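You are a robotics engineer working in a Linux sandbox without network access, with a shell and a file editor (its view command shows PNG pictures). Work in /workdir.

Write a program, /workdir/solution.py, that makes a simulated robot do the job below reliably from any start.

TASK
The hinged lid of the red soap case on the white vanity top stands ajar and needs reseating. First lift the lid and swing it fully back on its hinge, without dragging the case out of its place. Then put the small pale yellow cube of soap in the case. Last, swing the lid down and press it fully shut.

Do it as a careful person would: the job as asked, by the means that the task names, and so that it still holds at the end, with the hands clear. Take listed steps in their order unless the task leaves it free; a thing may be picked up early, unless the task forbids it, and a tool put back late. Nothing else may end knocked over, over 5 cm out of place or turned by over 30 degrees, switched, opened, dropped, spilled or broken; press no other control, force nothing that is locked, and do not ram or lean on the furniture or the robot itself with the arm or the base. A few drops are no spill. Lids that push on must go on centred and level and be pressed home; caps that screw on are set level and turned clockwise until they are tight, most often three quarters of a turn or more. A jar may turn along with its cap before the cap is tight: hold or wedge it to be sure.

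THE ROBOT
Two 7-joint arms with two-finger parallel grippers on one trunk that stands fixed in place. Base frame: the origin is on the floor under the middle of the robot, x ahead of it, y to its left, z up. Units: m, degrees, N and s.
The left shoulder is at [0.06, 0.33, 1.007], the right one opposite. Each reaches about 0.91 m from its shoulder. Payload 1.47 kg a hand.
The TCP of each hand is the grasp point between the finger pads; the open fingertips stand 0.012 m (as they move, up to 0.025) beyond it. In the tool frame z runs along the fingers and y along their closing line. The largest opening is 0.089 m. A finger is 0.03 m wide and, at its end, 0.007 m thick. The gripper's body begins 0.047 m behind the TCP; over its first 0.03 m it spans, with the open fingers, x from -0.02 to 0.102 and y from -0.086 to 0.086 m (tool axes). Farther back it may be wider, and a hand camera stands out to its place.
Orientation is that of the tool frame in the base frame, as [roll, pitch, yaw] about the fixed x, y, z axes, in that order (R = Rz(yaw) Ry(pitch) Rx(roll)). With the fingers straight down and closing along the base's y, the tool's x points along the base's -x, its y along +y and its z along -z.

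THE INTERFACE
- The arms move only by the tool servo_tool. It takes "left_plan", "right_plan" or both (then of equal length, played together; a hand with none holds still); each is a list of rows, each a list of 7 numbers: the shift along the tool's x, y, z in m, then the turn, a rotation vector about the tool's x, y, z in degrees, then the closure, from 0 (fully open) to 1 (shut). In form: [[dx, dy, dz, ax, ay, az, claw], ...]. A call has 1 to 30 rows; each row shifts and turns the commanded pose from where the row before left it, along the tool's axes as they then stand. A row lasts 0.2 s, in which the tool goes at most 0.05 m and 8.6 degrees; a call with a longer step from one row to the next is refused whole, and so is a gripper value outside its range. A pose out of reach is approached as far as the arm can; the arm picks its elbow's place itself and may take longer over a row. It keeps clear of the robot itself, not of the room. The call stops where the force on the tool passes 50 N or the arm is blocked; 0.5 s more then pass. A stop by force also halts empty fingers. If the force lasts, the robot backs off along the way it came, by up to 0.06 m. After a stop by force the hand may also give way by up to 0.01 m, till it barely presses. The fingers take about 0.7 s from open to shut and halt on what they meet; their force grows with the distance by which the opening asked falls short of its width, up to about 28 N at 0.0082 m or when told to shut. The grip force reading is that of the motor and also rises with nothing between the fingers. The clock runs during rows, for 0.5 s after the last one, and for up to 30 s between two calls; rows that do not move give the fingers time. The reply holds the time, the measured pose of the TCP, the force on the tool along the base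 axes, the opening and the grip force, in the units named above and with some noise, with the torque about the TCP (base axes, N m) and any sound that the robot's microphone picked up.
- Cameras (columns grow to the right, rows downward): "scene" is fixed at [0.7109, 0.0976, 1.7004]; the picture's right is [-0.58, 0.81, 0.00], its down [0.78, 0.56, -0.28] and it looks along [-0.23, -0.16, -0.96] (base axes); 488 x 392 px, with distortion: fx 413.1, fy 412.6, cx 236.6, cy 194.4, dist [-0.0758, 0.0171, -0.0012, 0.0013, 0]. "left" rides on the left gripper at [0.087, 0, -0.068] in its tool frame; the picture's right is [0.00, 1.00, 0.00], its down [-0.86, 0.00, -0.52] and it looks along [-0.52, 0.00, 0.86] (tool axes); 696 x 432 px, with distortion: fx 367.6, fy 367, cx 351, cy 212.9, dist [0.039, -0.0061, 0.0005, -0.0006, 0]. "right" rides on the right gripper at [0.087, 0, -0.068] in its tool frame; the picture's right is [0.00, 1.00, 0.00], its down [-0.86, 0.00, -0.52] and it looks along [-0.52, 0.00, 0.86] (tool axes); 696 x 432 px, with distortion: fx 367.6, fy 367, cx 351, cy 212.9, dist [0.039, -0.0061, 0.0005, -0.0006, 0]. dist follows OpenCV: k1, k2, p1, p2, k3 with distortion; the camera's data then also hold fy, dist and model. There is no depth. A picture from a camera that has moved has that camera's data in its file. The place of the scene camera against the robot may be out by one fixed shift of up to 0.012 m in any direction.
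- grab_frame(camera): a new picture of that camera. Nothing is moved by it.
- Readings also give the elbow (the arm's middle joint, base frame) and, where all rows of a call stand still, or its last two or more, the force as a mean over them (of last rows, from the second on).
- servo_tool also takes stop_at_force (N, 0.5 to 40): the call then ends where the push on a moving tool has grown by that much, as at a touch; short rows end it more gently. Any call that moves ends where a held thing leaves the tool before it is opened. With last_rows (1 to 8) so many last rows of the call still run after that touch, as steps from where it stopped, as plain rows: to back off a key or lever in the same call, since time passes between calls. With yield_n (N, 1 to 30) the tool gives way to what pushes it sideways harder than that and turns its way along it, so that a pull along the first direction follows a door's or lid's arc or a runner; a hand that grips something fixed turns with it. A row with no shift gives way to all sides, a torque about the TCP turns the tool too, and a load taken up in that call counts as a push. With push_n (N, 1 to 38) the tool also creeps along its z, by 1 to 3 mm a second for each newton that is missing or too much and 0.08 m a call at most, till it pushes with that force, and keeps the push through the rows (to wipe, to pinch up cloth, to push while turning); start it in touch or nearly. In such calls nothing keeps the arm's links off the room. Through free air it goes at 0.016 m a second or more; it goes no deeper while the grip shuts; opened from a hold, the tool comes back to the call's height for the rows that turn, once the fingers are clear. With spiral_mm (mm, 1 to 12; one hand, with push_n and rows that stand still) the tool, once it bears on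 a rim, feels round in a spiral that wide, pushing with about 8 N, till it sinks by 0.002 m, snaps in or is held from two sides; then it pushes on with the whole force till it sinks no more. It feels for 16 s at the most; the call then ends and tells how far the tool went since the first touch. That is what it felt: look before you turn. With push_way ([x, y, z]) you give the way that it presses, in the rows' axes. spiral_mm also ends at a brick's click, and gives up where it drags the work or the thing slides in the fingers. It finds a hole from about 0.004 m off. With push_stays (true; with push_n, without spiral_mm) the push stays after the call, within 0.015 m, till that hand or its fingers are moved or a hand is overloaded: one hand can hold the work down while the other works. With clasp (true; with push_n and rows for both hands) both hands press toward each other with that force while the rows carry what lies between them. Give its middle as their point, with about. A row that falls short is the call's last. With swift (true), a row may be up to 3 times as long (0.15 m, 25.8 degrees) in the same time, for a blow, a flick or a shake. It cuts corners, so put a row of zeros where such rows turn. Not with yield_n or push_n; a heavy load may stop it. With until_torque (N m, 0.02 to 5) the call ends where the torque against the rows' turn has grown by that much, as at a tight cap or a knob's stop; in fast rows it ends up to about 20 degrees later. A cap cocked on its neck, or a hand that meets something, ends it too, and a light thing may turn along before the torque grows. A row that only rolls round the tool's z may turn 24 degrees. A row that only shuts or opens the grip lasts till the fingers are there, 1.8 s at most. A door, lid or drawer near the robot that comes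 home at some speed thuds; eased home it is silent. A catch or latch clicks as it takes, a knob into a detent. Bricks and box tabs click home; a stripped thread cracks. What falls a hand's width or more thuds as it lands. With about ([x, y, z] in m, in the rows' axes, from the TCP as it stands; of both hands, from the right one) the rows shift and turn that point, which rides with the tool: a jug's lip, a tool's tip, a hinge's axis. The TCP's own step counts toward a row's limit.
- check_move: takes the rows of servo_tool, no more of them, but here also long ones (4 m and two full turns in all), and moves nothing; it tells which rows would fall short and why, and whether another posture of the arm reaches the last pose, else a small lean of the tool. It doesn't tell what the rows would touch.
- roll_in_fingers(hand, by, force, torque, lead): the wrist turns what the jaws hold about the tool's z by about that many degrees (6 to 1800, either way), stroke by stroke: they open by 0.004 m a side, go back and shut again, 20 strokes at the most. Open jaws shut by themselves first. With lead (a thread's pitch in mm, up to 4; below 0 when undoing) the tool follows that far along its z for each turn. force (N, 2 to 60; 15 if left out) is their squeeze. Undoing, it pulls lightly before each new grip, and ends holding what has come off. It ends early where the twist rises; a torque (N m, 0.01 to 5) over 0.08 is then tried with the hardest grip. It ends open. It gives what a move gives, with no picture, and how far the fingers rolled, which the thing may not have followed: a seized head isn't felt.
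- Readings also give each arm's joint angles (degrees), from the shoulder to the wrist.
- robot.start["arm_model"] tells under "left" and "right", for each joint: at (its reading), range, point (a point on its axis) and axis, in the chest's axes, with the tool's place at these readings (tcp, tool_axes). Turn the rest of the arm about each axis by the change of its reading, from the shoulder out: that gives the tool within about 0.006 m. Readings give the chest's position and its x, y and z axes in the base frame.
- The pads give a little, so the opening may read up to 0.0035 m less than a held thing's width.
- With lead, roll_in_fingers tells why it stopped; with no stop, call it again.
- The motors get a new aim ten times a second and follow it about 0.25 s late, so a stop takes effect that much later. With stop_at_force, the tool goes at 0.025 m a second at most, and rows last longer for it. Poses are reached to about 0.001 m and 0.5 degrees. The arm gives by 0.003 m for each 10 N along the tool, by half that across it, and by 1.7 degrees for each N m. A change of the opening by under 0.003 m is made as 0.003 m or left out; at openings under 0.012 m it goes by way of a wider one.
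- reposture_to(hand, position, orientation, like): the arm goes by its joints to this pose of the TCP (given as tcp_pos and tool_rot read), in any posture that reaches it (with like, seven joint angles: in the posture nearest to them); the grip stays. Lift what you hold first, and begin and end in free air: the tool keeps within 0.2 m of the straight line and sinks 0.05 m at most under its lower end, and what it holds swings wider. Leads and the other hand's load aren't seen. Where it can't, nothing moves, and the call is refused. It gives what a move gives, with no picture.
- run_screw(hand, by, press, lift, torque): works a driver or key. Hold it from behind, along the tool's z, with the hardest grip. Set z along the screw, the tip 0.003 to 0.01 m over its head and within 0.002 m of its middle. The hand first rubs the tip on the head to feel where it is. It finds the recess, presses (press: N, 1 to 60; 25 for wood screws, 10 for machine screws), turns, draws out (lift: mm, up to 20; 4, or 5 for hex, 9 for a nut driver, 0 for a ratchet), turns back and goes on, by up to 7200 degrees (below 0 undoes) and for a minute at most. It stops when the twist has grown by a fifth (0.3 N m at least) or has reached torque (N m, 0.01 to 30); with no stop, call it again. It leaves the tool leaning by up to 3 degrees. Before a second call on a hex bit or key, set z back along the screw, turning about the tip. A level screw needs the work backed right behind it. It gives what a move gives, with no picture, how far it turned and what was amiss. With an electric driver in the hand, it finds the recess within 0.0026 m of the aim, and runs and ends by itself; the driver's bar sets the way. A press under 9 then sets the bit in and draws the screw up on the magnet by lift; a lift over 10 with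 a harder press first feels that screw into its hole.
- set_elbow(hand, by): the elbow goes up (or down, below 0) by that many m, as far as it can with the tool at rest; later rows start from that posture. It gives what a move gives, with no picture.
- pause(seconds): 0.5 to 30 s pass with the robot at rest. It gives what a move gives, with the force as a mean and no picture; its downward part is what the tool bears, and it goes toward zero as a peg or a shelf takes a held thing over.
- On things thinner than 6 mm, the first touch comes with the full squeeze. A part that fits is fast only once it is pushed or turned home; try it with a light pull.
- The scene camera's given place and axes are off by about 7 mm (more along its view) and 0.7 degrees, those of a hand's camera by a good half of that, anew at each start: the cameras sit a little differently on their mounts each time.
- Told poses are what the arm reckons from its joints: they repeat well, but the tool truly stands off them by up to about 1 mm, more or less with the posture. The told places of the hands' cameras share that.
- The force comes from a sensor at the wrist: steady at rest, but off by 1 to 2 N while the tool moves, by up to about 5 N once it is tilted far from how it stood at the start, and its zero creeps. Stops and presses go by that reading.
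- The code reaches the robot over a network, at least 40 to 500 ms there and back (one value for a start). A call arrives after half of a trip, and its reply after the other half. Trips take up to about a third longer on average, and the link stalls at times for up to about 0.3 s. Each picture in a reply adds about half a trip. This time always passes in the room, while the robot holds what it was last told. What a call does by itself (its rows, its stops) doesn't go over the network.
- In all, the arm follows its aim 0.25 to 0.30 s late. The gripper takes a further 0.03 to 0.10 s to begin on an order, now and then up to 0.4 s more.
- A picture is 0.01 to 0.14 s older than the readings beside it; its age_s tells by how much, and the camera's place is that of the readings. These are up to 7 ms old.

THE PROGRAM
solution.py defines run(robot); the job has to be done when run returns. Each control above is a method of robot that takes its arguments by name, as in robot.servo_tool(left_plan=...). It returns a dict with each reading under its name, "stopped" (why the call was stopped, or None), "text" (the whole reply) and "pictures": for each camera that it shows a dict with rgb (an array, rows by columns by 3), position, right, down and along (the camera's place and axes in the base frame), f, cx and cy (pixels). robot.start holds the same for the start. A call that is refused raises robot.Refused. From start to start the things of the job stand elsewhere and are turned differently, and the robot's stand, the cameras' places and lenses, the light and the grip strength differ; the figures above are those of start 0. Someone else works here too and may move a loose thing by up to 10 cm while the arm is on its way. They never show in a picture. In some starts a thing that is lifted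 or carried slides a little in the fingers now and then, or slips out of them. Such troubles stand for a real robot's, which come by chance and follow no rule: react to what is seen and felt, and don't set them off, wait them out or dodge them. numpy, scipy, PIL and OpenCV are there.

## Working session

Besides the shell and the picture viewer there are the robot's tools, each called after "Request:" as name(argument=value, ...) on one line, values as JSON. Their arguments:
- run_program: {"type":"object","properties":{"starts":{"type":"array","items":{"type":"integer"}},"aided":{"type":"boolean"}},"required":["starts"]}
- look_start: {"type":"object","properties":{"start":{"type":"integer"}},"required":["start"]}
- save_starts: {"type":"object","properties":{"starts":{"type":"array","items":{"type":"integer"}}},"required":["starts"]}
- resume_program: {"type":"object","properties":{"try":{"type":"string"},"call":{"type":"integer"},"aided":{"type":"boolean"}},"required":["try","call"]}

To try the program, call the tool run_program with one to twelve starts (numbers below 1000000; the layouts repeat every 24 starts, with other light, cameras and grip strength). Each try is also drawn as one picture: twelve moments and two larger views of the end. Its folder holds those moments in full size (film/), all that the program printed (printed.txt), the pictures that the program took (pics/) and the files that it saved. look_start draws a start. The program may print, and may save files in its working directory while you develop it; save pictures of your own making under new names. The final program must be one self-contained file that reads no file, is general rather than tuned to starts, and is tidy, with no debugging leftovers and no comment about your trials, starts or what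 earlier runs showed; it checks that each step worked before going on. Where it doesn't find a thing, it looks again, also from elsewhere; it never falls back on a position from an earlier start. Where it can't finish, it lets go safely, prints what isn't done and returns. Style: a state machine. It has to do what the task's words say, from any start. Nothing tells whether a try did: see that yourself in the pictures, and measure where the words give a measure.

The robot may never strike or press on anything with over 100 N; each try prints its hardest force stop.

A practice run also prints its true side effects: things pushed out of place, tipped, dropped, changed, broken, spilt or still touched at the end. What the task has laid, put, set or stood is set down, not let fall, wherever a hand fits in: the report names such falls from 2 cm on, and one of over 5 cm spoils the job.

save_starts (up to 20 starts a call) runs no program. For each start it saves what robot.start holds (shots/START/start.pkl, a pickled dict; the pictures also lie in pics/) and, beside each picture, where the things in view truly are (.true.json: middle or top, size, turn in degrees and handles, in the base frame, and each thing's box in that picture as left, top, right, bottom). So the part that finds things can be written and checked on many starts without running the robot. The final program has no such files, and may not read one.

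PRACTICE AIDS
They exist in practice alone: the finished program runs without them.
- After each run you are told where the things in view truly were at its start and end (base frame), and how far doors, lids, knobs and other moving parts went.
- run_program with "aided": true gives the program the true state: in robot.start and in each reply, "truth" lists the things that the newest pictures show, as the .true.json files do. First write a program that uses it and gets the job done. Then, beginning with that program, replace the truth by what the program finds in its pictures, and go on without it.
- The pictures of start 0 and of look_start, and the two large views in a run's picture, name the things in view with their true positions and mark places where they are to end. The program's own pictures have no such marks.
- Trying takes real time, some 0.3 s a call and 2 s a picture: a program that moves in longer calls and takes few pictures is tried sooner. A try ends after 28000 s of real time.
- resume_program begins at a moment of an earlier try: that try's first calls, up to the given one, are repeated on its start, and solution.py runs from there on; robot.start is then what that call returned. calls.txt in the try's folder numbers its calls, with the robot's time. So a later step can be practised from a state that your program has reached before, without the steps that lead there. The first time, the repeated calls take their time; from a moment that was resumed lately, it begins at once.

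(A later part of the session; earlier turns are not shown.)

```bash
cd /workdir; python3 -c "
import json,pickle
for s in range(24):
    T={}
    for c in ['scene','left','right']:
        try:
            for t in json.load(open(f'shots/{s}/pics/000_{c}.true.json'))['things']:
                T.setdefault(t['name'],t); T[t['name']].setdefault('cams',[]); 
                if 'box' in t: T[t['name']]['cams'].append(c[0])
        except Exception as e: print(e)
    d=pickle.load(open(f'shots/{s}/start.pkl','rb'))
    print(s,d['left_tcp_pos'],d['left_tool_rot'],d['right_tcp_pos'],d['right_tool_rot'],d['chest position'],d['pictures']['scene']['position'],d['pictures']['scene']['rgb'].shape,d['pictures']['left']['rgb'].shape)
    for n,t in T.items():
        print('   ',{k:v for k,v in t.items() if k not in('box','moves','tilt')})
"; python3 -c "import numpy,scipy,cv2,PIL;print(numpy.__version__,scipy.__version__,cv2.__version__,PIL.__version__)"; python3 -c "import matplotlib"
```

```text
0 [0.3516, 0.1724, 1.1017] [-179.9, -0.1, 179.8] [0.3651, -0.1442, 1.1226] [-179.8, 0.2, 180.0] [-0.0001, 0.0001, 1.0071] [0.7109 0.0976 1.7004] (392, 488, 3) (432, 696, 3)
    {'name': 'soap case lid', 'centre': [0.725, 0.07, 0.875], 'handles': [[0.707, 0.041, 0.891]], 'axis': [-0.85, 0.53, 0.0], 'pivot': [0.739, 0.093, 0.853], 'now': 29.8, 'shut_open': [0.0, 130.0], 'cams': ['s', 'l', 'r']}
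    {'name': 'soap cube', 'centre': [0.619, -0.097, 0.832], 'size': [0.027, 0.027, 0.024], 'yaw': 85.0, 'foot_top_z': [0.82, 0.844], 'cams': ['s', 'l', 'r']}
    {'name': 'soap case', 'centre': [0.721, 0.064, 0.836], 'size': [0.1, 0.068, 0.032], 'yaw': -32.0, 'foot_top_z': [0.82, 0.852], 'cams': ['s', 'l', 'r']}
    {'name': 'drinking glass', 'centre': [0.569, 0.39, 0.868], 'size': [0.068, 0.066, 0.095], 'yaw': -90.0, 'foot_top_z': [0.82, 0.915], 'cams': ['s', 'l']}
1 [0.3417, 0.1916, 1.1631] [-180.0, 0.0, 180.0] [0.3766, -0.1061, 1.1383] [180.0, 0.0, 179.9] [-0.0, -0.0001, 1.007] [0.4852 0.0923 1.6858] (392, 488, 3) (432, 696, 3)
    {'name': 'soap case lid', 'centre': [0.562, 0.035, 0.875], 'handles': [[0.556, 0.002, 0.891]], 'axis': [-0.98, 0.19, 0.0], 'pivot': [0.567, 0.061, 0.853], 'now': 29.8, 'shut_open': [0.0, 130.0], 'cams': ['s', 'l', 'r']}
    {'name': 'soap cube', 'centre': [0.615, 0.15, 0.832], 'size': [0.027, 0.027, 0.024], 'yaw': 30.0, 'foot_top_z': [0.82, 0.844], 'cams': ['s', 'l', 'r']}
    {'name': 'soap case', 'centre': [0.561, 0.028, 0.836], 'size': [0.1, 0.068, 0.032], 'yaw': -11.0, 'foot_top_z': [0.82, 0.852], 'cams': ['s', 'l', 'r']}
    {'name': 'drinking glass', 'centre': [0.569, 0.29, 0.868], 'size': [0.068, 0.066, 0.095], 'yaw': -90.0, 'foot_top_z': [0.82, 0.915], 'cams': ['s', 'l', 'r']}
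2 [0.3807, 0.264, 1.1171] [-180.0, 0.2, 180.0] [0.3842, -0.0779, 1.142] [179.9, 0.1, -179.9] [0.0001, 0.0001, 1.007] [0.7152 0.2336 1.6966] (392, 488, 3) (432, 696, 3)
    {'name': 'soap case lid', 'centre': [0.635, 0.157, 0.875], 'handles': [[0.625, 0.19, 0.891]], 'axis': [0.95, 0.3, 0.0], 'pivot': [0.643, 0.132, 0.853], 'now': 29.8, 'shut_open': [0.0, 130.0], 'cams': ['s', 'l', 'r']}
    {'name': 'soap cube', 'centre': [0.74, -0.029, 0.832], 'size': [0.027, 0.027, 0.024], 'yaw': -49.0, 'foot_top_z': [0.82, 0.844], 'cams': ['s', 'r']}
    {'name': 'soap case', 'centre': [0.633, 0.164, 0.836], 'size': [0.1, 0.068, 0.032], 'yaw': -163.0, 'foot_top_z': [0.82, 0.852], 'cams': ['s', 'l', 'r']}
    {'name': 'drinking glass', 'centre': [0.569, 0.39, 0.868], 'size': [0.068, 0.066, 0.095], 'yaw': -90.0, 'foot_top_z': [0.82, 0.915], 'cams': ['l', 'r']}
    {'name': 'hair roller', 'centre': [0.689, 0.35, 0.851], 'size': [0.034, 0.032, 0.062], 'yaw': -90.0, 'foot_top_z': [0.82, 0.882], 'cams': ['l', 'l', 'r', 'r']}
3 [0.3567, 0.1616, 1.1169] [180.0, 0.0, -180.0] [0.365, -0.1421, 1.1631] [180.0, 0.0, 179.9] [0.0001, 0.0001, 1.0069] [ 0.4142 -0.1087  1.6756] (392, 488, 3) (432, 696, 3)
    {'name': 'soap case lid', 'centre': [0.602, 0.064, 0.875], 'handles': [[0.636, 0.06, 0.891]], 'axis': [-0.09, -1.0, 0.0], 'pivot': [0.575, 0.066, 0.853], 'now': 29.8, 'shut_open': [0.0, 130.0], 'cams': ['s', 'l', 'r']}
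    {'name': 'soap cube', 'centre': [0.604, -0.025, 0.832], 'size': [0.027, 0.027, 0.024], 'yaw': -100.0, 'foot_top_z': [0.82, 0.844], 'cams': ['s', 'l', 'r']}
    {'name': 'soap case', 'centre': [0.609, 0.063, 0.836], 'size': [0.1, 0.068, 0.032], 'yaw': 85.0, 'foot_top_z': [0.82, 0.852], 'cams': ['s', 'l', 'r']}
    {'name': 'drinking glass', 'centre': [0.569, 0.29, 0.868], 'size': [0.068, 0.066, 0.095], 'yaw': -90.0, 'foot_top_z': [0.82, 0.915], 'cams': ['s', 'l', 'r']}
    {'name': 'hair roller', 'centre': [0.689, 0.25, 0.851], 'size': [0.034, 0.032, 0.062], 'yaw': -90.0, 'foot_top_z': [0.82, 0.882], 'cams': ['s', 'l', 'r']}
4 [0.3741, 0.1172, 1.1626] [-180.0, 0.0, -180.0] [0.3308, -0.2097, 1.1329] [179.8, 0.0, 180.0] [-0.0001, 0.0001, 1.0069] [ 0.7327 -0.1314  1.6704] (392, 488, 3) (432, 696, 3)
    {'name': 'soap case lid', 'centre': [0.649, -0.082, 0.875], 'handles': [[0.656, -0.049, 0.891]], 'axis': [0.98, -0.2, 0.0], 'pivot': [0.643, -0.108, 0.853], 'now': 29.8, 'shut_open': [0.0, 130.0], 'cams': ['s', 'l', 'r']}
    {'name': 'soap cube', 'centre': [0.57, -0.208, 0.832], 'size': [0.027, 0.027, 0.024], 'yaw': -86.0, 'foot_top_z': [0.82, 0.844], 'cams': ['s', 'l', 'r']}
    {'name': 'soap case', 'centre': [0.65, -0.075, 0.836], 'size': [0.1, 0.068, 0.032], 'yaw': 168.0, 'foot_top_z': [0.82, 0.852], 'cams': ['s', 'l', 'r']}
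    {'name': 'drinking glass', 'centre': [0.569, 0.34, 0.868], 'size': [0.068, 0.066, 0.095], 'yaw': -90.0, 'foot_top_z': [0.82, 0.915], 'cams': ['s', 'l']}
5 [0.369, 0.2791, 1.1033] [-179.9, -0.2, 179.8] [0.4617, -0.0213, 1.0999] [180.0, 0.0, -179.9] [-0.0002, 0.0, 1.0069] [0.4375 0.1515 1.7426] (392, 488, 3) (432, 696, 3)
    {'name': 'soap case lid', 'centre': [0.728, 0.247, 0.875], 'handles': [[0.718, 0.28, 0.891]], 'axis': [0.96, 0.29, 0.0], 'pivot': [0.736, 0.221, 0.853], 'now': 29.8, 'shut_open': [0.0, 130.0], 'cams': ['s', 'l', 'r']}
    {'name': 'soap cube', 'centre': [0.572, -0.044, 0.832], 'size': [0.027, 0.027, 0.024], 'yaw': -25.0, 'foot_top_z': [0.82, 0.844], 'cams': ['s', 'l', 'r']}
    {'name': 'soap case', 'centre': [0.726, 0.254, 0.836], 'size': [0.1, 0.068, 0.032], 'yaw': -163.0, 'foot_top_z': [0.82, 0.852], 'cams': ['s', 'l', 'r']}
    {'name': 'drinking glass', 'centre': [0.619, 0.39, 0.868], 'size': [0.068, 0.066, 0.095], 'yaw': -90.0, 'foot_top_z': [0.82, 0.915], 'cams': ['s', 'l', 'r']}
    {'name': 'hair dryer', 'centre': [0.799, -0.171, 0.852], 'size': [0.165, 0.18, 0.066], 'yaw': -90.0, 'foot_top_z': [0.814, 0.889], 'handles': [[0.839, -0.213, 0.849]], 'cams': ['s', 'l', 'r']}
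    {'name': 'hair dryer switch', 'centre': [0.794, -0.212, 0.872], 'handles': [[0.795, -0.212, 0.876]], 'axis': [0.0, -1.0, 0.06], 'pivot': [0.794, -0.212, 0.87], 'now': -9.0, 'shut_open': [-9.0, 9.0], 'cams': ['s', 'l', 'r']}
6 [0.317, 0.2299, 1.1685] [179.9, 0.0, 179.9] [0.3189, -0.0307, 1.1648] [180.0, 0.0, 179.9] [-0.0001, 0.0002, 1.0069] [ 0.7977 -0.2509  2.0482] (392, 488, 3) (432, 696, 3)
    {'name': 'soap case lid', 'centre': [0.561, 0.227, 0.875], 'handles': [[0.546, 0.257, 0.891]], 'axis': [0.89, 0.46, 0.0], 'pivot': [0.574, 0.203, 0.853], 'now': 29.8, 'shut_open': [0.0, 130.0], 'cams': ['s', 'l', 'r']}
    {'name': 'soap cube', 'centre': [0.541, -0.235, 0.832], 'size': [0.027, 0.027, 0.024], 'yaw': -112.0, 'foot_top_z': [0.82, 0.844], 'cams': ['s', 'l', 'r']}
    {'name': 'soap case', 'centre': [0.558, 0.233, 0.836], 'size': [0.1, 0.068, 0.032], 'yaw': -153.0, 'foot_top_z': [0.82, 0.852], 'cams': ['s', 'l', 'r']}
    {'name': 'drinking glass', 'centre': [0.569, 0.34, 0.868], 'size': [0.068, 0.066, 0.095], 'yaw': -90.0, 'foot_top_z': [0.82, 0.915], 'cams': ['s', 'l', 'r']}
7 [0.3824, 0.2603, 1.1257] [180.0, 0.0, -180.0] [0.3855, -0.0693, 1.1149] [180.0, 0.0, 180.0] [0.0001, -0.0001, 1.007] [0.5258 0.291  1.6427] (392, 488, 3) (432, 696, 3)
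    {'name': 'soap case lid', 'centre': [0.543, 0.103, 0.875], 'handles': [[0.543, 0.069, 0.891]], 'axis': [-1.0, -0.01, 0.0], 'pivot': [0.543, 0.13, 0.853], 'now': 29.8, 'shut_open': [0.0, 130.0], 'cams': ['s', 'l', 'r']}
    {'name': 'soap cube', 'centre': [0.588, 0.195, 0.832], 'size': [0.027, 0.027, 0.024], 'yaw': -158.0, 'foot_top_z': [0.82, 0.844], 'cams': ['s', 'l', 'r']}
    {'name': 'soap case', 'centre': [0.543, 0.096, 0.836], 'size': [0.1, 0.068, 0.032], 'yaw': 0.0, 'foot_top_z': [0.82, 0.852], 'cams': ['s', 'l', 'r']}
    {'name': 'drinking glass', 'centre': [0.569, 0.39, 0.868], 'size': [0.068, 0.066, 0.095], 'yaw': -90.0, 'foot_top_z': [0.82, 0.915], 'cams': ['l']}
    {'name': 'hair roller', 'centre': [0.689, 0.35, 0.851], 'size': [0.034, 0.032, 0.062], 'yaw': -90.0, 'foot_top_z': [0.82, 0.882], 'cams': ['l', 'l', 'r', 'r']}
    {'name': 'hair dryer', 'centre': [0.749, -0.171, 0.852], 'size': [0.165, 0.18, 0.066], 'yaw': -90.0, 'foot_top_z': [0.814, 0.889], 'handles': [[0.789, -0.213, 0.849]], 'cams': ['s', 'l', 'r']}
8 [0.4782, 0.392, 1.0712] [-180.0, 0.0, -180.0] [0.3794, -0.0961, 1.1023] [180.0, -0.1, -180.0] [0.0001, -0.0001, 1.0069] [ 0.5393 -0.0381  1.7082] (392, 488, 3) (432, 696, 3)
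    {'name': 'soap case lid', 'centre': [0.631, 0.159, 0.875], 'handles': [[0.599, 0.17, 0.891]], 'axis': [0.34, 0.94, 0.0], 'pivot': [0.656, 0.149, 0.853], 'now': 29.8, 'shut_open': [0.0, 130.0], 'cams': ['s', 'l', 'r']}
    {'name': 'soap cube', 'centre': [0.629, -0.011, 0.832], 'size': [0.027, 0.027, 0.024], 'yaw': 172.0, 'foot_top_z': [0.82, 0.844], 'cams': ['s', 'r']}
    {'name': 'soap case', 'centre': [0.624, 0.161, 0.836], 'size': [0.1, 0.068, 0.032], 'yaw': -110.0, 'foot_top_z': [0.82, 0.852], 'cams': ['s', 'l', 'r']}
    {'name': 'drinking glass', 'centre': [0.619, 0.29, 0.868], 'size': [0.068, 0.066, 0.095], 'yaw': -90.0, 'foot_top_z': [0.82, 0.915], 'cams': ['s', 'l', 'r']}
    {'name': 'tissue wad', 'centre': [0.607, 0.523, 0.834], 'size': [0.04, 0.036, 0.032], 'yaw': -89.0, 'foot_top_z': [0.808, 0.86], 'cams': ['s', 'l']}
    {'name': 'toothbrush button', 'centre': [0.724, 0.47, 0.91], 'handles': [[0.72, 0.47, 0.91]], 'axis': [1.0, 0.0, 0.0], 'now': -0.0, 'shut_open': [0.0, 0.003], 'cams': ['s', 'l']}
    {'name': 'electric toothbrush', 'centre': [0.739, 0.47, 0.93], 'size': [0.03, 0.03, 0.22], 'yaw': -90.0, 'foot_top_z': [0.82, 1.04], 'cams': ['s', 'l']}
    {'name': 'hair roller', 'centre': [0.739, 0.31, 0.851], 'size': [0.034, 0.032, 0.062], 'yaw': -90.0, 'foot_top_z': [0.82, 0.882], 'cams': ['s', 's', 'l', 'l', 'r']}
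    {'name': 'lotion bottle', 'centre': [0.669, 0.64, 0.911], 'size': [0.072, 0.051, 0.182], 'yaw': -90.0, 'foot_top_z': [0.82, 1.002], 'cams': ['l']}
9 [0.3484, 0.1771, 1.1359] [-179.9, 0.0, 179.9] [0.4309, -0.1682, 1.0655] [-180.0, 0.0, -180.0] [-0.0001, 0.0001, 1.0069] [ 0.6081 -0.0634  1.7519] (392, 488, 3) (432, 696, 3)
    {'name': 'soap case lid', 'centre': [0.739, 0.026, 0.875], 'handles': [[0.715, 0.05, 0.891]], 'axis': [0.72, 0.69, 0.0], 'pivot': [0.758, 0.006, 0.853], 'now': 29.8, 'shut_open': [0.0, 130.0], 'cams': ['s', 'l', 'r']}
    {'name': 'soap cube', 'centre': [0.564, -0.214, 0.832], 'size': [0.027, 0.027, 0.024], 'yaw': 140.0, 'foot_top_z': [0.82, 0.844], 'cams': ['s', 'l', 'r']}
    {'name': 'soap case', 'centre': [0.734, 0.031, 0.836], 'size': [0.1, 0.068, 0.032], 'yaw': -136.0, 'foot_top_z': [0.82, 0.852], 'cams': ['s', 'l', 'r']}
    {'name': 'hair dryer', 'centre': [0.749, -0.221, 0.852], 'size': [0.165, 0.18, 0.066], 'yaw': -90.0, 'foot_top_z': [0.814, 0.889], 'handles': [[0.789, -0.263, 0.849]], 'cams': ['s', 'l', 'r']}
    {'name': 'hair dryer switch', 'centre': [0.744, -0.262, 0.872], 'handles': [[0.745, -0.262, 0.876]], 'axis': [0.0, -1.0, 0.06], 'pivot': [0.744, -0.262, 0.87], 'now': -9.0, 'shut_open': [-9.0, 9.0], 'cams': ['s', 'l', 'r']}
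    {'name': 'drinking glass', 'centre': [0.569, 0.34, 0.868], 'size': [0.068, 0.066, 0.095], 'yaw': -90.0, 'foot_top_z': [0.82, 0.915], 'cams': ['s', 'l']}
10 [0.3563, 0.1626, 1.1268] [180.0, 0.0, 180.0] [0.3792, -0.0958, 1.0922] [180.0, -0.1, -179.9] [0.0, 0.0001, 1.0069] [0.5969 0.0796 1.7296] (392, 488, 3) (432, 696, 3)
    {'name': 'soap case lid', 'centre': [0.644, 0.131, 0.875], 'handles': [[0.674, 0.115, 0.891]], 'axis': [-0.49, -0.87, 0.0], 'pivot': [0.62, 0.145, 0.853], 'now': 29.8, 'shut_open': [0.0, 130.0], 'cams': ['s', 'l', 'r']}
    {'name': 'soap cube', 'centre': [0.567, -0.236, 0.832], 'size': [0.027, 0.027, 0.024], 'yaw': -81.0, 'foot_top_z': [0.82, 0.844], 'cams': ['s', 'l', 'r']}
    {'name': 'soap case', 'centre': [0.65, 0.128, 0.836], 'size': [0.1, 0.068, 0.032], 'yaw': 61.0, 'foot_top_z': [0.82, 0.852], 'cams': ['s', 'l', 'r']}
    {'name': 'drinking glass', 'centre': [0.569, 0.34, 0.868], 'size': [0.068, 0.066, 0.095], 'yaw': -90.0, 'foot_top_z': [0.82, 0.915], 'cams': ['s', 'l', 'r']}
    {'name': 'hair dryer', 'centre': [0.749, -0.22, 0.852], 'size': [0.165, 0.18, 0.066], 'yaw': -90.0, 'foot_top_z': [0.814, 0.889], 'handles': [[0.789, -0.263, 0.849]], 'cams': ['s', 'l', 'r']}
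11 [0.4122, 0.3392, 1.0722] [180.0, -0.1, 180.0] [0.486, -0.0869, 1.113] [-179.9, 0.1, 180.0] [0.0, -0.0001, 1.0072] [ 0.6441 -0.1098  1.6474] (392, 488, 3) (432, 696, 3)
    {'name': 'soap case lid', 'centre': [0.643, 0.156, 0.875], 'handles': [[0.64, 0.19, 0.891]], 'axis': [1.0, 0.07, 0.0], 'pivot': [0.644, 0.129, 0.853], 'now': 29.8, 'shut_open': [0.0, 130.0], 'cams': ['s', 'l', 'r']}
    {'name': 'soap cube', 'centre': [0.67, 0.068, 0.832], 'size': [0.027, 0.027, 0.024], 'yaw': 81.0, 'foot_top_z': [0.82, 0.844], 'cams': ['s', 'l', 'r']}
    {'name': 'soap case', 'centre': [0.642, 0.163, 0.836], 'size': [0.1, 0.068, 0.032], 'yaw': -176.0, 'foot_top_z': [0.82, 0.852], 'cams': ['s', 'l', 'r']}
    {'name': 'drinking glass', 'centre': [0.619, 0.39, 0.868], 'size': [0.068, 0.066, 0.095], 'yaw': -90.0, 'foot_top_z': [0.82, 0.915], 'cams': ['s', 'l']}
    {'name': 'brush head', 'centre': [0.728, 0.57, 1.032], 'axis': [-1.0, 0.0, 0.0], 'pivot': [0.729, 0.57, 1.032], 'now': -0.0, 'shut_open': [0.0, 360.0], 'cams': ['s']}
    {'name': 'hair roller', 'centre': [0.739, 0.35, 0.851], 'size': [0.034, 0.032, 0.062], 'yaw': -90.0, 'foot_top_z': [0.82, 0.882], 'cams': ['s', 's', 'l', 'l', 'r']}
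    {'name': 'hair dryer', 'centre': [0.799, -0.171, 0.852], 'size': [0.165, 0.18, 0.066], 'yaw': -90.0, 'foot_top_z': [0.814, 0.889], 'handles': [[0.839, -0.213, 0.849]], 'cams': ['l', 'r']}
    {'name': 'hair dryer switch', 'centre': [0.794, -0.212, 0.872], 'handles': [[0.795, -0.212, 0.876]], 'axis': [0.0, -1.0, 0.06], 'pivot': [0.794, -0.212, 0.87], 'now': -9.0, 'shut_open': [-9.0, 9.0], 'cams': ['r']}
    {'name': 'tissue wad', 'centre': [0.608, 0.623, 0.834], 'size': [0.04, 0.036, 0.032], 'yaw': -89.0, 'foot_top_z': [0.808, 0.86], 'cams': ['s', 'l']}
    {'name': 'electric toothbrush', 'centre': [0.739, 0.57, 0.93], 'size': [0.03, 0.03, 0.22], 'yaw': -90.0, 'foot_top_z': [0.82, 1.04], 'cams': ['s']}
12 [0.4019, 0.23, 1.0984] [-180.0, 0.0, -180.0] [0.3879, -0.0518, 1.1021] [-179.9, 0.0, 180.0] [-0.0, -0.0001, 1.007] [0.5901 0.1284 1.7588] (392, 488, 3) (432, 696, 3)
    {'name': 'soap case lid', 'centre': [0.542, 0.154, 0.875], 'handles': [[0.549, 0.121, 0.891]], 'axis': [-0.98, -0.21, 0.0], 'pivot': [0.536, 0.18, 0.853], 'now': 29.8, 'shut_open': [0.0, 130.0], 'cams': ['s', 'l', 'r']}
    {'name': 'soap cube', 'centre': [0.786, -0.006, 0.832], 'size': [0.027, 0.027, 0.024], 'yaw': 47.0, 'foot_top_z': [0.82, 0.844], 'cams': ['s', 'r']}
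    {'name': 'soap case', 'centre': [0.543, 0.147, 0.836], 'size': [0.1, 0.068, 0.032], 'yaw': 12.0, 'foot_top_z': [0.82, 0.852], 'cams': ['s', 'l', 'r']}
    {'name': 'drinking glass', 'centre': [0.569, 0.29, 0.868], 'size': [0.068, 0.066, 0.095], 'yaw': -90.0, 'foot_top_z': [0.82, 0.915], 'cams': ['s', 'l', 'r']}
    {'name': 'hair roller', 'centre': [0.689, 0.25, 0.851], 'size': [0.034, 0.032, 0.062], 'yaw': -90.0, 'foot_top_z': [0.82, 0.882], 'cams': ['s', 's', 'l', 'l', 'r', 'r']}
    {'name': 'tissue wad', 'centre': [0.558, 0.523, 0.834], 'size': [0.04, 0.036, 0.032], 'yaw': -89.0, 'foot_top_z': [0.808, 0.86], 'cams': ['l']}
13 [0.3865, 0.2537, 1.1045] [-180.0, -0.1, 179.9] [0.3829, -0.0832, 1.1005] [-180.0, 0.0, -180.0] [0.0, -0.0001, 1.0069] [0.6703 0.1972 1.6991] (392, 488, 3) (432, 696, 3)
    {'name': 'soap case lid', 'centre': [0.626, 0.089, 0.875], 'handles': [[0.659, 0.079, 0.891]], 'axis': [-0.3, -0.95, 0.0], 'pivot': [0.601, 0.097, 0.853], 'now': 29.8, 'shut_open': [0.0, 130.0], 'cams': ['s', 'l', 'r']}
    {'name': 'soap cube', 'centre': [0.777, 0.071, 0.832], 'size': [0.027, 0.027, 0.024], 'yaw': -9.0, 'foot_top_z': [0.82, 0.844], 'cams': ['s', 'l', 'r']}
    {'name': 'soap case', 'centre': [0.633, 0.087, 0.836], 'size': [0.1, 0.068, 0.032], 'yaw': 72.0, 'foot_top_z': [0.82, 0.852], 'cams': ['s', 'l', 'r']}
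    {'name': 'drinking glass', 'centre': [0.569, 0.34, 0.868], 'size': [0.068, 0.066, 0.095], 'yaw': -90.0, 'foot_top_z': [0.82, 0.915], 'cams': ['s', 'l', 'r']}
    {'name': 'hair roller', 'centre': [0.689, 0.3, 0.851], 'size': [0.034, 0.032, 0.062], 'yaw': -90.0, 'foot_top_z': [0.82, 0.882], 'cams': ['l', 'l', 'r', 'r']}
    {'name': 'hair dryer', 'centre': [0.749, -0.22, 0.852], 'size': [0.165, 0.18, 0.066], 'yaw': -90.0, 'foot_top_z': [0.814, 0.889], 'handles': [[0.789, -0.263, 0.849]], 'cams': ['s', 'l', 'r']}
14 [0.4253, 0.1807, 1.0809] [-180.0, -0.1, 179.8] [0.3693, -0.1302, 1.0859] [-180.0, 0.0, 179.9] [-0.0001, -0.0001, 1.007] [0.6749 0.0485 1.7032] (392, 488, 3) (432, 696, 3)
    {'name': 'soap case lid', 'centre': [0.704, -0.047, 0.875], 'handles': [[0.713, -0.014, 0.891]], 'axis': [0.97, -0.24, 0.0], 'pivot': [0.698, -0.073, 0.853], 'now': 29.8, 'shut_open': [0.0, 130.0], 'cams': ['s', 'l', 'r']}
    {'name': 'soap cube', 'centre': [0.775, 0.086, 0.832], 'size': [0.027, 0.027, 0.024], 'yaw': 2.0, 'foot_top_z': [0.82, 0.844], 'cams': ['s', 'l', 'r']}
    {'name': 'soap case', 'centre': [0.706, -0.04, 0.836], 'size': [0.1, 0.068, 0.032], 'yaw': 166.0, 'foot_top_z': [0.82, 0.852], 'cams': ['s', 'l', 'r']}
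    {'name': 'drinking glass', 'centre': [0.569, 0.34, 0.868], 'size': [0.068, 0.066, 0.095], 'yaw': -90.0, 'foot_top_z': [0.82, 0.915], 'cams': ['s', 'l']}
    {'name': 'hair roller', 'centre': [0.689, 0.3, 0.851], 'size': [0.034, 0.032, 0.062], 'yaw': -90.0, 'foot_top_z': [0.82, 0.882], 'cams': ['s', 's', 'l', 'l', 'r']}
    {'name': 'mosquito mat', 'centre': [0.749, 0.17, 0.822], 'size': [0.035, 0.022, 0.004], 'yaw': -90.0, 'foot_top_z': [0.82, 0.823], 'cams': ['s', 's', 'l', 'l']}
    {'name': 'hair dryer', 'centre': [0.749, -0.221, 0.852], 'size': [0.165, 0.18, 0.066], 'yaw': -90.0, 'foot_top_z': [0.814, 0.889], 'handles': [[0.789, -0.263, 0.849]], 'cams': ['s', 'l', 'r']}
    {'name': 'roller heater switch', 'centre': [0.794, 0.265, 0.845], 'handles': [[0.79, 0.265, 0.846]], 'axis': [0.0, -1.0, 0.0], 'pivot': [0.796, 0.265, 0.845], 'now': -9.0, 'shut_open': [-9.0, 9.0], 'cams': ['s', 'l', 'r']}
15 [0.372, 0.2751, 1.1456] [-180.0, 0.0, 179.9] [0.3822, -0.0864, 1.1093] [180.0, 0.0, 179.9] [-0.0002, -0.0, 1.007] [0.7811 0.129  1.716 ] (392, 488, 3) (432, 696, 3)
    {'name': 'soap case lid', 'centre': [0.733, 0.099, 0.875], 'handles': [[0.715, 0.07, 0.891]], 'axis': [-0.87, 0.5, 0.0], 'pivot': [0.746, 0.122, 0.853], 'now': 29.8, 'shut_open': [0.0, 130.0], 'cams': ['s', 'l', 'r']}
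    {'name': 'soap cube', 'centre': [0.616, 0.184, 0.832], 'size': [0.027, 0.027, 0.024], 'yaw': 105.0, 'foot_top_z': [0.82, 0.844], 'cams': ['s', 'l', 'r']}
    {'name': 'soap case', 'centre': [0.729, 0.093, 0.836], 'size': [0.1, 0.068, 0.032], 'yaw': -30.0, 'foot_top_z': [0.82, 0.852], 'cams': ['s', 'l', 'r']}
    {'name': 'drinking glass', 'centre': [0.619, 0.39, 0.868], 'size': [0.068, 0.066, 0.095], 'yaw': -90.0, 'foot_top_z': [0.82, 0.915], 'cams': ['s', 'l']}
16 [0.3586, 0.292, 1.1508] [-180.0, 0.1, 179.9] [0.3888, -0.0412, 1.0715] [-180.0, -0.1, -180.0] [0.0, -0.0001, 1.007] [ 0.4547 -0.0745  1.6637] (392, 488, 3) (432, 696, 3)
    {'name': 'soap case lid', 'centre': [0.574, 0.138, 0.875], 'handles': [[0.585, 0.17, 0.891]], 'axis': [0.95, -0.33, 0.0], 'pivot': [0.565, 0.113, 0.853], 'now': 29.8, 'shut_open': [0.0, 130.0], 'cams': ['s', 'l', 'r']}
    {'name': 'soap cube', 'centre': [0.616, 0.011, 0.832], 'size': [0.027, 0.027, 0.024], 'yaw': 3.0, 'foot_top_z': [0.82, 0.844], 'cams': ['s', 'l', 'r']}
    {'name': 'soap case', 'centre': [0.576, 0.145, 0.836], 'size': [0.1, 0.068, 0.032], 'yaw': 161.0, 'foot_top_z': [0.82, 0.852], 'cams': ['s', 'l', 'r']}
    {'name': 'drinking glass', 'centre': [0.569, 0.34, 0.868], 'size': [0.068, 0.066, 0.095], 'yaw': -90.0, 'foot_top_z': [0.82, 0.915], 'cams': ['s', 'l', 'r']}
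    {'name': 'hair dryer', 'centre': [0.749, -0.221, 0.852], 'size': [0.165, 0.18, 0.066], 'yaw': -90.0, 'foot_top_z': [0.814, 0.889], 'handles': [[0.789, -0.263, 0.849]], 'cams': ['s', 'l', 'r']}
    {'name': 'hair roller', 'centre': [0.689, 0.3, 0.851], 'size': [0.034, 0.032, 0.062], 'yaw': -90.0, 'foot_top_z': [0.82, 0.882], 'cams': ['s', 'l', 'r']}
17 [0.3402, 0.1935, 1.1084] [180.0, -0.1, 180.0] [0.3612, -0.1516, 1.0928] [-180.0, 0.0, -180.0] [-0.0001, -0.0, 1.007] [0.7987 0.1109 1.6555] (392, 488, 3) (432, 696, 3)
    {'name': 'soap case lid', 'centre': [0.669, 0.02, 0.875], 'handles': [[0.673, 0.054, 0.891]], 'axis': [0.99, -0.13, 0.0], 'pivot': [0.666, -0.007, 0.853], 'now': 29.8, 'shut_open': [0.0, 130.0], 'cams': ['s', 'l', 'r']}
    {'name': 'soap cube', 'centre': [0.647, 0.182, 0.832], 'size': [0.027, 0.027, 0.024], 'yaw': -178.0, 'foot_top_z': [0.82, 0.844], 'cams': ['s', 'l', 'r']}
    {'name': 'soap case', 'centre': [0.67, 0.027, 0.836], 'size': [0.1, 0.068, 0.032], 'yaw': 173.0, 'foot_top_z': [0.82, 0.852], 'cams': ['s', 'l', 'r']}
    {'name': 'drinking glass', 'centre': [0.569, 0.34, 0.868], 'size': [0.068, 0.066, 0.095], 'yaw': -90.0, 'foot_top_z': [0.82, 0.915], 'cams': ['s', 'l']}
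    {'name': 'hair dryer', 'centre': [0.749, -0.221, 0.852], 'size': [0.165, 0.18, 0.066], 'yaw': -90.0, 'foot_top_z': [0.814, 0.889], 'handles': [[0.789, -0.263, 0.849]], 'cams': ['s', 'l', 'r']}
    {'name': 'hair roller', 'centre': [0.689, 0.3, 0.851], 'size': [0.034, 0.032, 0.062], 'yaw': -90.0, 'foot_top_z': [0.82, 0.882], 'cams': ['s', 'l', 'r']}
18 [0.4274, 0.1781, 1.077] [180.0, 0.0, -180.0] [0.3596, -0.1545, 1.0929] [-180.0, 0.0, -180.0] [0.0, 0.0001, 1.007] [ 0.7327 -0.0038  1.7167] (392, 488, 3) (432, 696, 3)
    {'name': 'soap case lid', 'centre': [0.73, -0.011, 0.875], 'handles': [[0.725, 0.022, 0.891]], 'axis': [0.99, 0.16, 0.0], 'pivot': [0.735, -0.038, 0.853], 'now': 29.8, 'shut_open': [0.0, 130.0], 'cams': ['s', 'l', 'r']}
    {'name': 'soap cube', 'centre': [0.572, -0.226, 0.832], 'size': [0.027, 0.027, 0.024], 'yaw': 101.0, 'foot_top_z': [0.82, 0.844], 'cams': ['s', 'r']}
    {'name': 'soap case', 'centre': [0.729, -0.004, 0.836], 'size': [0.1, 0.068, 0.032], 'yaw': -171.0, 'foot_top_z': [0.82, 0.852], 'cams': ['s', 'l', 'r']}
    {'name': 'drinking glass', 'centre': [0.569, 0.34, 0.868], 'size': [0.068, 0.066, 0.095], 'yaw': -90.0, 'foot_top_z': [0.82, 0.915], 'cams': ['s', 'l']}
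    {'name': 'hair roller', 'centre': [0.689, 0.3, 0.851], 'size': [0.034, 0.032, 0.062], 'yaw': -90.0, 'foot_top_z': [0.82, 0.882], 'cams': ['s', 's', 'l', 'r']}
    {'name': 'mosquito mat', 'centre': [0.749, 0.17, 0.822], 'size': [0.035, 0.022, 0.004], 'yaw': -90.0, 'foot_top_z': [0.82, 0.823], 'cams': ['s', 's', 'l', 'l']}
    {'name': 'hair dryer', 'centre': [0.749, -0.221, 0.852], 'size': [0.165, 0.18, 0.066], 'yaw': -90.0, 'foot_top_z': [0.814, 0.889], 'handles': [[0.789, -0.263, 0.849]], 'cams': ['s', 'l', 'r']}
    {'name': 'roller heater switch', 'centre': [0.794, 0.265, 0.845], 'handles': [[0.79, 0.265, 0.846]], 'axis': [0.0, -1.0, 0.0], 'pivot': [0.796, 0.265, 0.845], 'now': -9.0, 'shut_open': [-9.0, 9.0], 'cams': ['s', 'l', 'r']}
19 [0.3695, 0.391, 1.078] [-179.9, 0.0, 179.9] [0.3908, -0.027, 1.0643] [180.0, 0.0, -180.0] [-0.0002, -0.0001, 1.0069] [0.7148 0.0735 1.7565] (392, 488, 3) (432, 696, 3)
    {'name': 'soap case lid', 'centre': [0.672, 0.266, 0.875], 'handles': [[0.668, 0.3, 0.891]], 'axis': [1.0, 0.09, 0.0], 'pivot': [0.674, 0.239, 0.853], 'now': 29.8, 'shut_open': [0.0, 130.0], 'cams': ['s', 'l', 'r']}
    {'name': 'soap cube', 'centre': [0.526, -0.053, 0.832], 'size': [0.027, 0.027, 0.024], 'yaw': 86.0, 'foot_top_z': [0.82, 0.844], 'cams': ['s', 'r']}
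    {'name': 'soap case', 'centre': [0.671, 0.273, 0.836], 'size': [0.1, 0.068, 0.032], 'yaw': -175.0, 'foot_top_z': [0.82, 0.852], 'cams': ['s', 'l', 'r']}
    {'name': 'drinking glass', 'centre': [0.569, 0.39, 0.868], 'size': [0.068, 0.066, 0.095], 'yaw': -90.0, 'foot_top_z': [0.82, 0.915], 'cams': ['s', 'l']}
    {'name': 'tissue wad', 'centre': [0.557, 0.623, 0.834], 'size': [0.04, 0.036, 0.032], 'yaw': -89.0, 'foot_top_z': [0.808, 0.86], 'cams': ['s', 'l']}
    {'name': 'hair roller', 'centre': [0.689, 0.41, 0.851], 'size': [0.034, 0.032, 0.062], 'yaw': -90.0, 'foot_top_z': [0.82, 0.882], 'cams': ['s', 's', 'l', 'l', 'r', 'r']}
    {'name': 'electric toothbrush', 'centre': [0.689, 0.57, 0.93], 'size': [0.03, 0.03, 0.22], 'yaw': -90.0, 'foot_top_z': [0.82, 1.04], 'cams': ['s', 'l']}
    {'name': 'hair dryer', 'centre': [0.749, -0.17, 0.852], 'size': [0.165, 0.18, 0.066], 'yaw': -90.0, 'foot_top_z': [0.814, 0.889], 'handles': [[0.789, -0.213, 0.849]], 'cams': ['s', 'r']}
    {'name': 'hair dryer switch', 'centre': [0.744, -0.212, 0.872], 'handles': [[0.745, -0.212, 0.876]], 'axis': [0.0, -1.0, 0.06], 'pivot': [0.744, -0.212, 0.87], 'now': -9.0, 'shut_open': [-9.0, 9.0], 'cams': ['s', 'r']}
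20 [0.3744, 0.2718, 1.1036] [180.0, 0.0, 179.9] [0.3773, -0.103, 1.1475] [179.9, -0.1, 179.9] [-0.0, 0.0003, 1.007] [0.5129 0.075  1.6762] (392, 488, 3) (432, 696, 3)
    {'name': 'soap case lid', 'centre': [0.55, 0.085, 0.875], 'handles': [[0.529, 0.059, 0.891]], 'axis': [-0.79, 0.62, 0.0], 'pivot': [0.567, 0.107, 0.853], 'now': 29.8, 'shut_open': [0.0, 130.0], 'cams': ['s', 'l', 'r']}
    {'name': 'soap cube', 'centre': [0.538, 0.174, 0.832], 'size': [0.027, 0.027, 0.024], 'yaw': 146.0, 'foot_top_z': [0.82, 0.844], 'cams': ['s', 'l', 'r']}
    {'name': 'soap case', 'centre': [0.546, 0.08, 0.836], 'size': [0.1, 0.068, 0.032], 'yaw': -38.0, 'foot_top_z': [0.82, 0.852], 'cams': ['s', 'l', 'r']}
    {'name': 'drinking glass', 'centre': [0.569, 0.34, 0.868], 'size': [0.068, 0.066, 0.095], 'yaw': -90.0, 'foot_top_z': [0.82, 0.915], 'cams': ['s', 'l', 'r']}
    {'name': 'hair roller', 'centre': [0.689, 0.3, 0.851], 'size': [0.034, 0.032, 0.062], 'yaw': -90.0, 'foot_top_z': [0.82, 0.882], 'cams': ['s', 's', 'l', 'l', 'r', 'r']}
    {'name': 'tissue wad', 'centre': [0.558, 0.573, 0.834], 'size': [0.04, 0.036, 0.032], 'yaw': -89.0, 'foot_top_z': [0.808, 0.86], 'cams': ['l']}
21 [0.383, 0.082, 1.1526] [-179.9, 0.0, -180.0] [0.3323, -0.2074, 1.1683] [-179.9, 0.0, 180.0] [0.0002, -0.0001, 1.007] [ 0.7349 -0.1705  1.7053] (392, 488, 3) (432, 696, 3)
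    {'name': 'soap case lid', 'centre': [0.691, -0.115, 0.875], 'handles': [[0.667, -0.091, 0.891]], 'axis': [0.71, 0.71, 0.0], 'pivot': [0.71, -0.134, 0.853], 'now': 29.8, 'shut_open': [0.0, 130.0], 'cams': ['s', 'l', 'r']}
    {'name': 'soap cube', 'centre': [0.735, -0.016, 0.832], 'size': [0.027, 0.027, 0.024], 'yaw': -63.0, 'foot_top_z': [0.82, 0.844], 'cams': ['s', 'l', 'r']}
    {'name': 'soap case', 'centre': [0.686, -0.11, 0.836], 'size': [0.1, 0.068, 0.032], 'yaw': -135.0, 'foot_top_z': [0.82, 0.852], 'cams': ['s', 'l', 'r']}
    {'name': 'drinking glass', 'centre': [0.569, 0.29, 0.868], 'size': [0.068, 0.066, 0.095], 'yaw': -90.0, 'foot_top_z': [0.82, 0.915], 'cams': ['s', 'l', 'r']}
22 [0.3545, 0.1661, 1.1285] [-179.9, 0.1, 179.9] [0.3515, -0.1738, 1.097] [180.0, 0.0, -180.0] [0.0001, 0.0, 1.007] [ 0.5835 -0.0169  1.7021] (392, 488, 3) (432, 696, 3)
    {'name': 'soap case lid', 'centre': [0.617, -0.058, 0.875], 'handles': [[0.648, -0.072, 0.891]], 'axis': [-0.41, -0.91, 0.0], 'pivot': [0.592, -0.047, 0.853], 'now': 29.8, 'shut_open': [0.0, 130.0], 'cams': ['s', 'l', 'r']}
    {'name': 'soap cube', 'centre': [0.657, 0.151, 0.832], 'size': [0.027, 0.027, 0.024], 'yaw': -20.0, 'foot_top_z': [0.82, 0.844], 'cams': ['s', 'l', 'r']}
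    {'name': 'soap case', 'centre': [0.623, -0.061, 0.836], 'size': [0.1, 0.068, 0.032], 'yaw': 66.0, 'foot_top_z': [0.82, 0.852], 'cams': ['s', 'l', 'r']}
    {'name': 'drinking glass', 'centre': [0.569, 0.29, 0.868], 'size': [0.068, 0.066, 0.095], 'yaw': -90.0, 'foot_top_z': [0.82, 0.915], 'cams': ['s', 'l']}
    {'name': 'hair roller', 'centre': [0.689, 0.25, 0.851], 'size': [0.034, 0.032, 0.062], 'yaw': -90.0, 'foot_top_z': [0.82, 0.882], 'cams': ['s', 'l', 'r']}
23 [0.323, 0.2213, 1.1357] [-180.0, 0.0, 180.0] [0.513, -0.0742, 1.1049] [-180.0, 0.0, 180.0] [0.0001, -0.0001, 1.007] [ 0.6161 -0.1223  1.6339] (392, 488, 3) (432, 696, 3)
    {'name': 'soap case lid', 'centre': [0.617, 0.123, 0.875], 'handles': [[0.651, 0.117, 0.891]], 'axis': [-0.18, -0.98, 0.0], 'pivot': [0.591, 0.128, 0.853], 'now': 29.8, 'shut_open': [0.0, 130.0], 'cams': ['s', 'l', 'r']}
    {'name': 'soap cube', 'centre': [0.55, 0.24, 0.832], 'size': [0.027, 0.027, 0.024], 'yaw': -130.0, 'foot_top_z': [0.82, 0.844], 'cams': ['s', 'l', 'r']}
    {'name': 'soap case', 'centre': [0.624, 0.122, 0.836], 'size': [0.1, 0.068, 0.032], 'yaw': 80.0, 'foot_top_z': [0.82, 0.852], 'cams': ['s', 'l', 'r']}
    {'name': 'hair dryer', 'centre': [0.749, -0.17, 0.852], 'size': [0.165, 0.18, 0.066], 'yaw': -90.0, 'foot_top_z': [0.814, 0.889], 'handles': [[0.789, -0.213, 0.849]], 'cams': ['l', 'r']}
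    {'name': 'hair dryer switch', 'centre': [0.744, -0.212, 0.872], 'handles': [[0.745, -0.212, 0.876]], 'axis': [0.0, -1.0, 0.06], 'pivot': [0.744, -0.212, 0.87], 'now': -9.0, 'shut_open': [-9.0, 9.0], 'cams': ['l', 'r']}
    {'name': 'drinking glass', 'centre': [0.569, 0.39, 0.868], 'size': [0.068, 0.066, 0.095], 'yaw': -90.0, 'foot_top_z': [0.82, 0.915], 'cams': ['s', 'l']}
    {'name': 'mosquito mat', 'centre': [0.749, 0.17, 0.822], 'size': [0.035, 0.022, 0.004], 'yaw': -75.0, 'foot_top_z': [0.82, 0.823], 'cams': ['s', 'l', 'r']}
2.3.5 1.16.1 4.12.0 12.3.0Traceback (most recent call last):
  File "<string>", line 1, in <module>
    import matplotlib
ModuleNotFoundError: No module named 'matplotlib'
```

```bash
cd /workdir; mkdir -p view; python3 -c "
import cv2,numpy as np
for k in range(2):
    ims=[cv2.imread(f'shots/{s}/pics/000_scene.png') for s in range(12*k,12*k+12)]
    for i,im in enumerate(ims): cv2.putText(im,str(12*k+i),(5,25),0,0.9,(0,255,0),2)
    cv2.imwrite(f'view/scenes{k}.png',np.vstack([np.hstack(ims[4*r:4*r+4]) for r in range(3)]))
"
```

```text
(no output)
```

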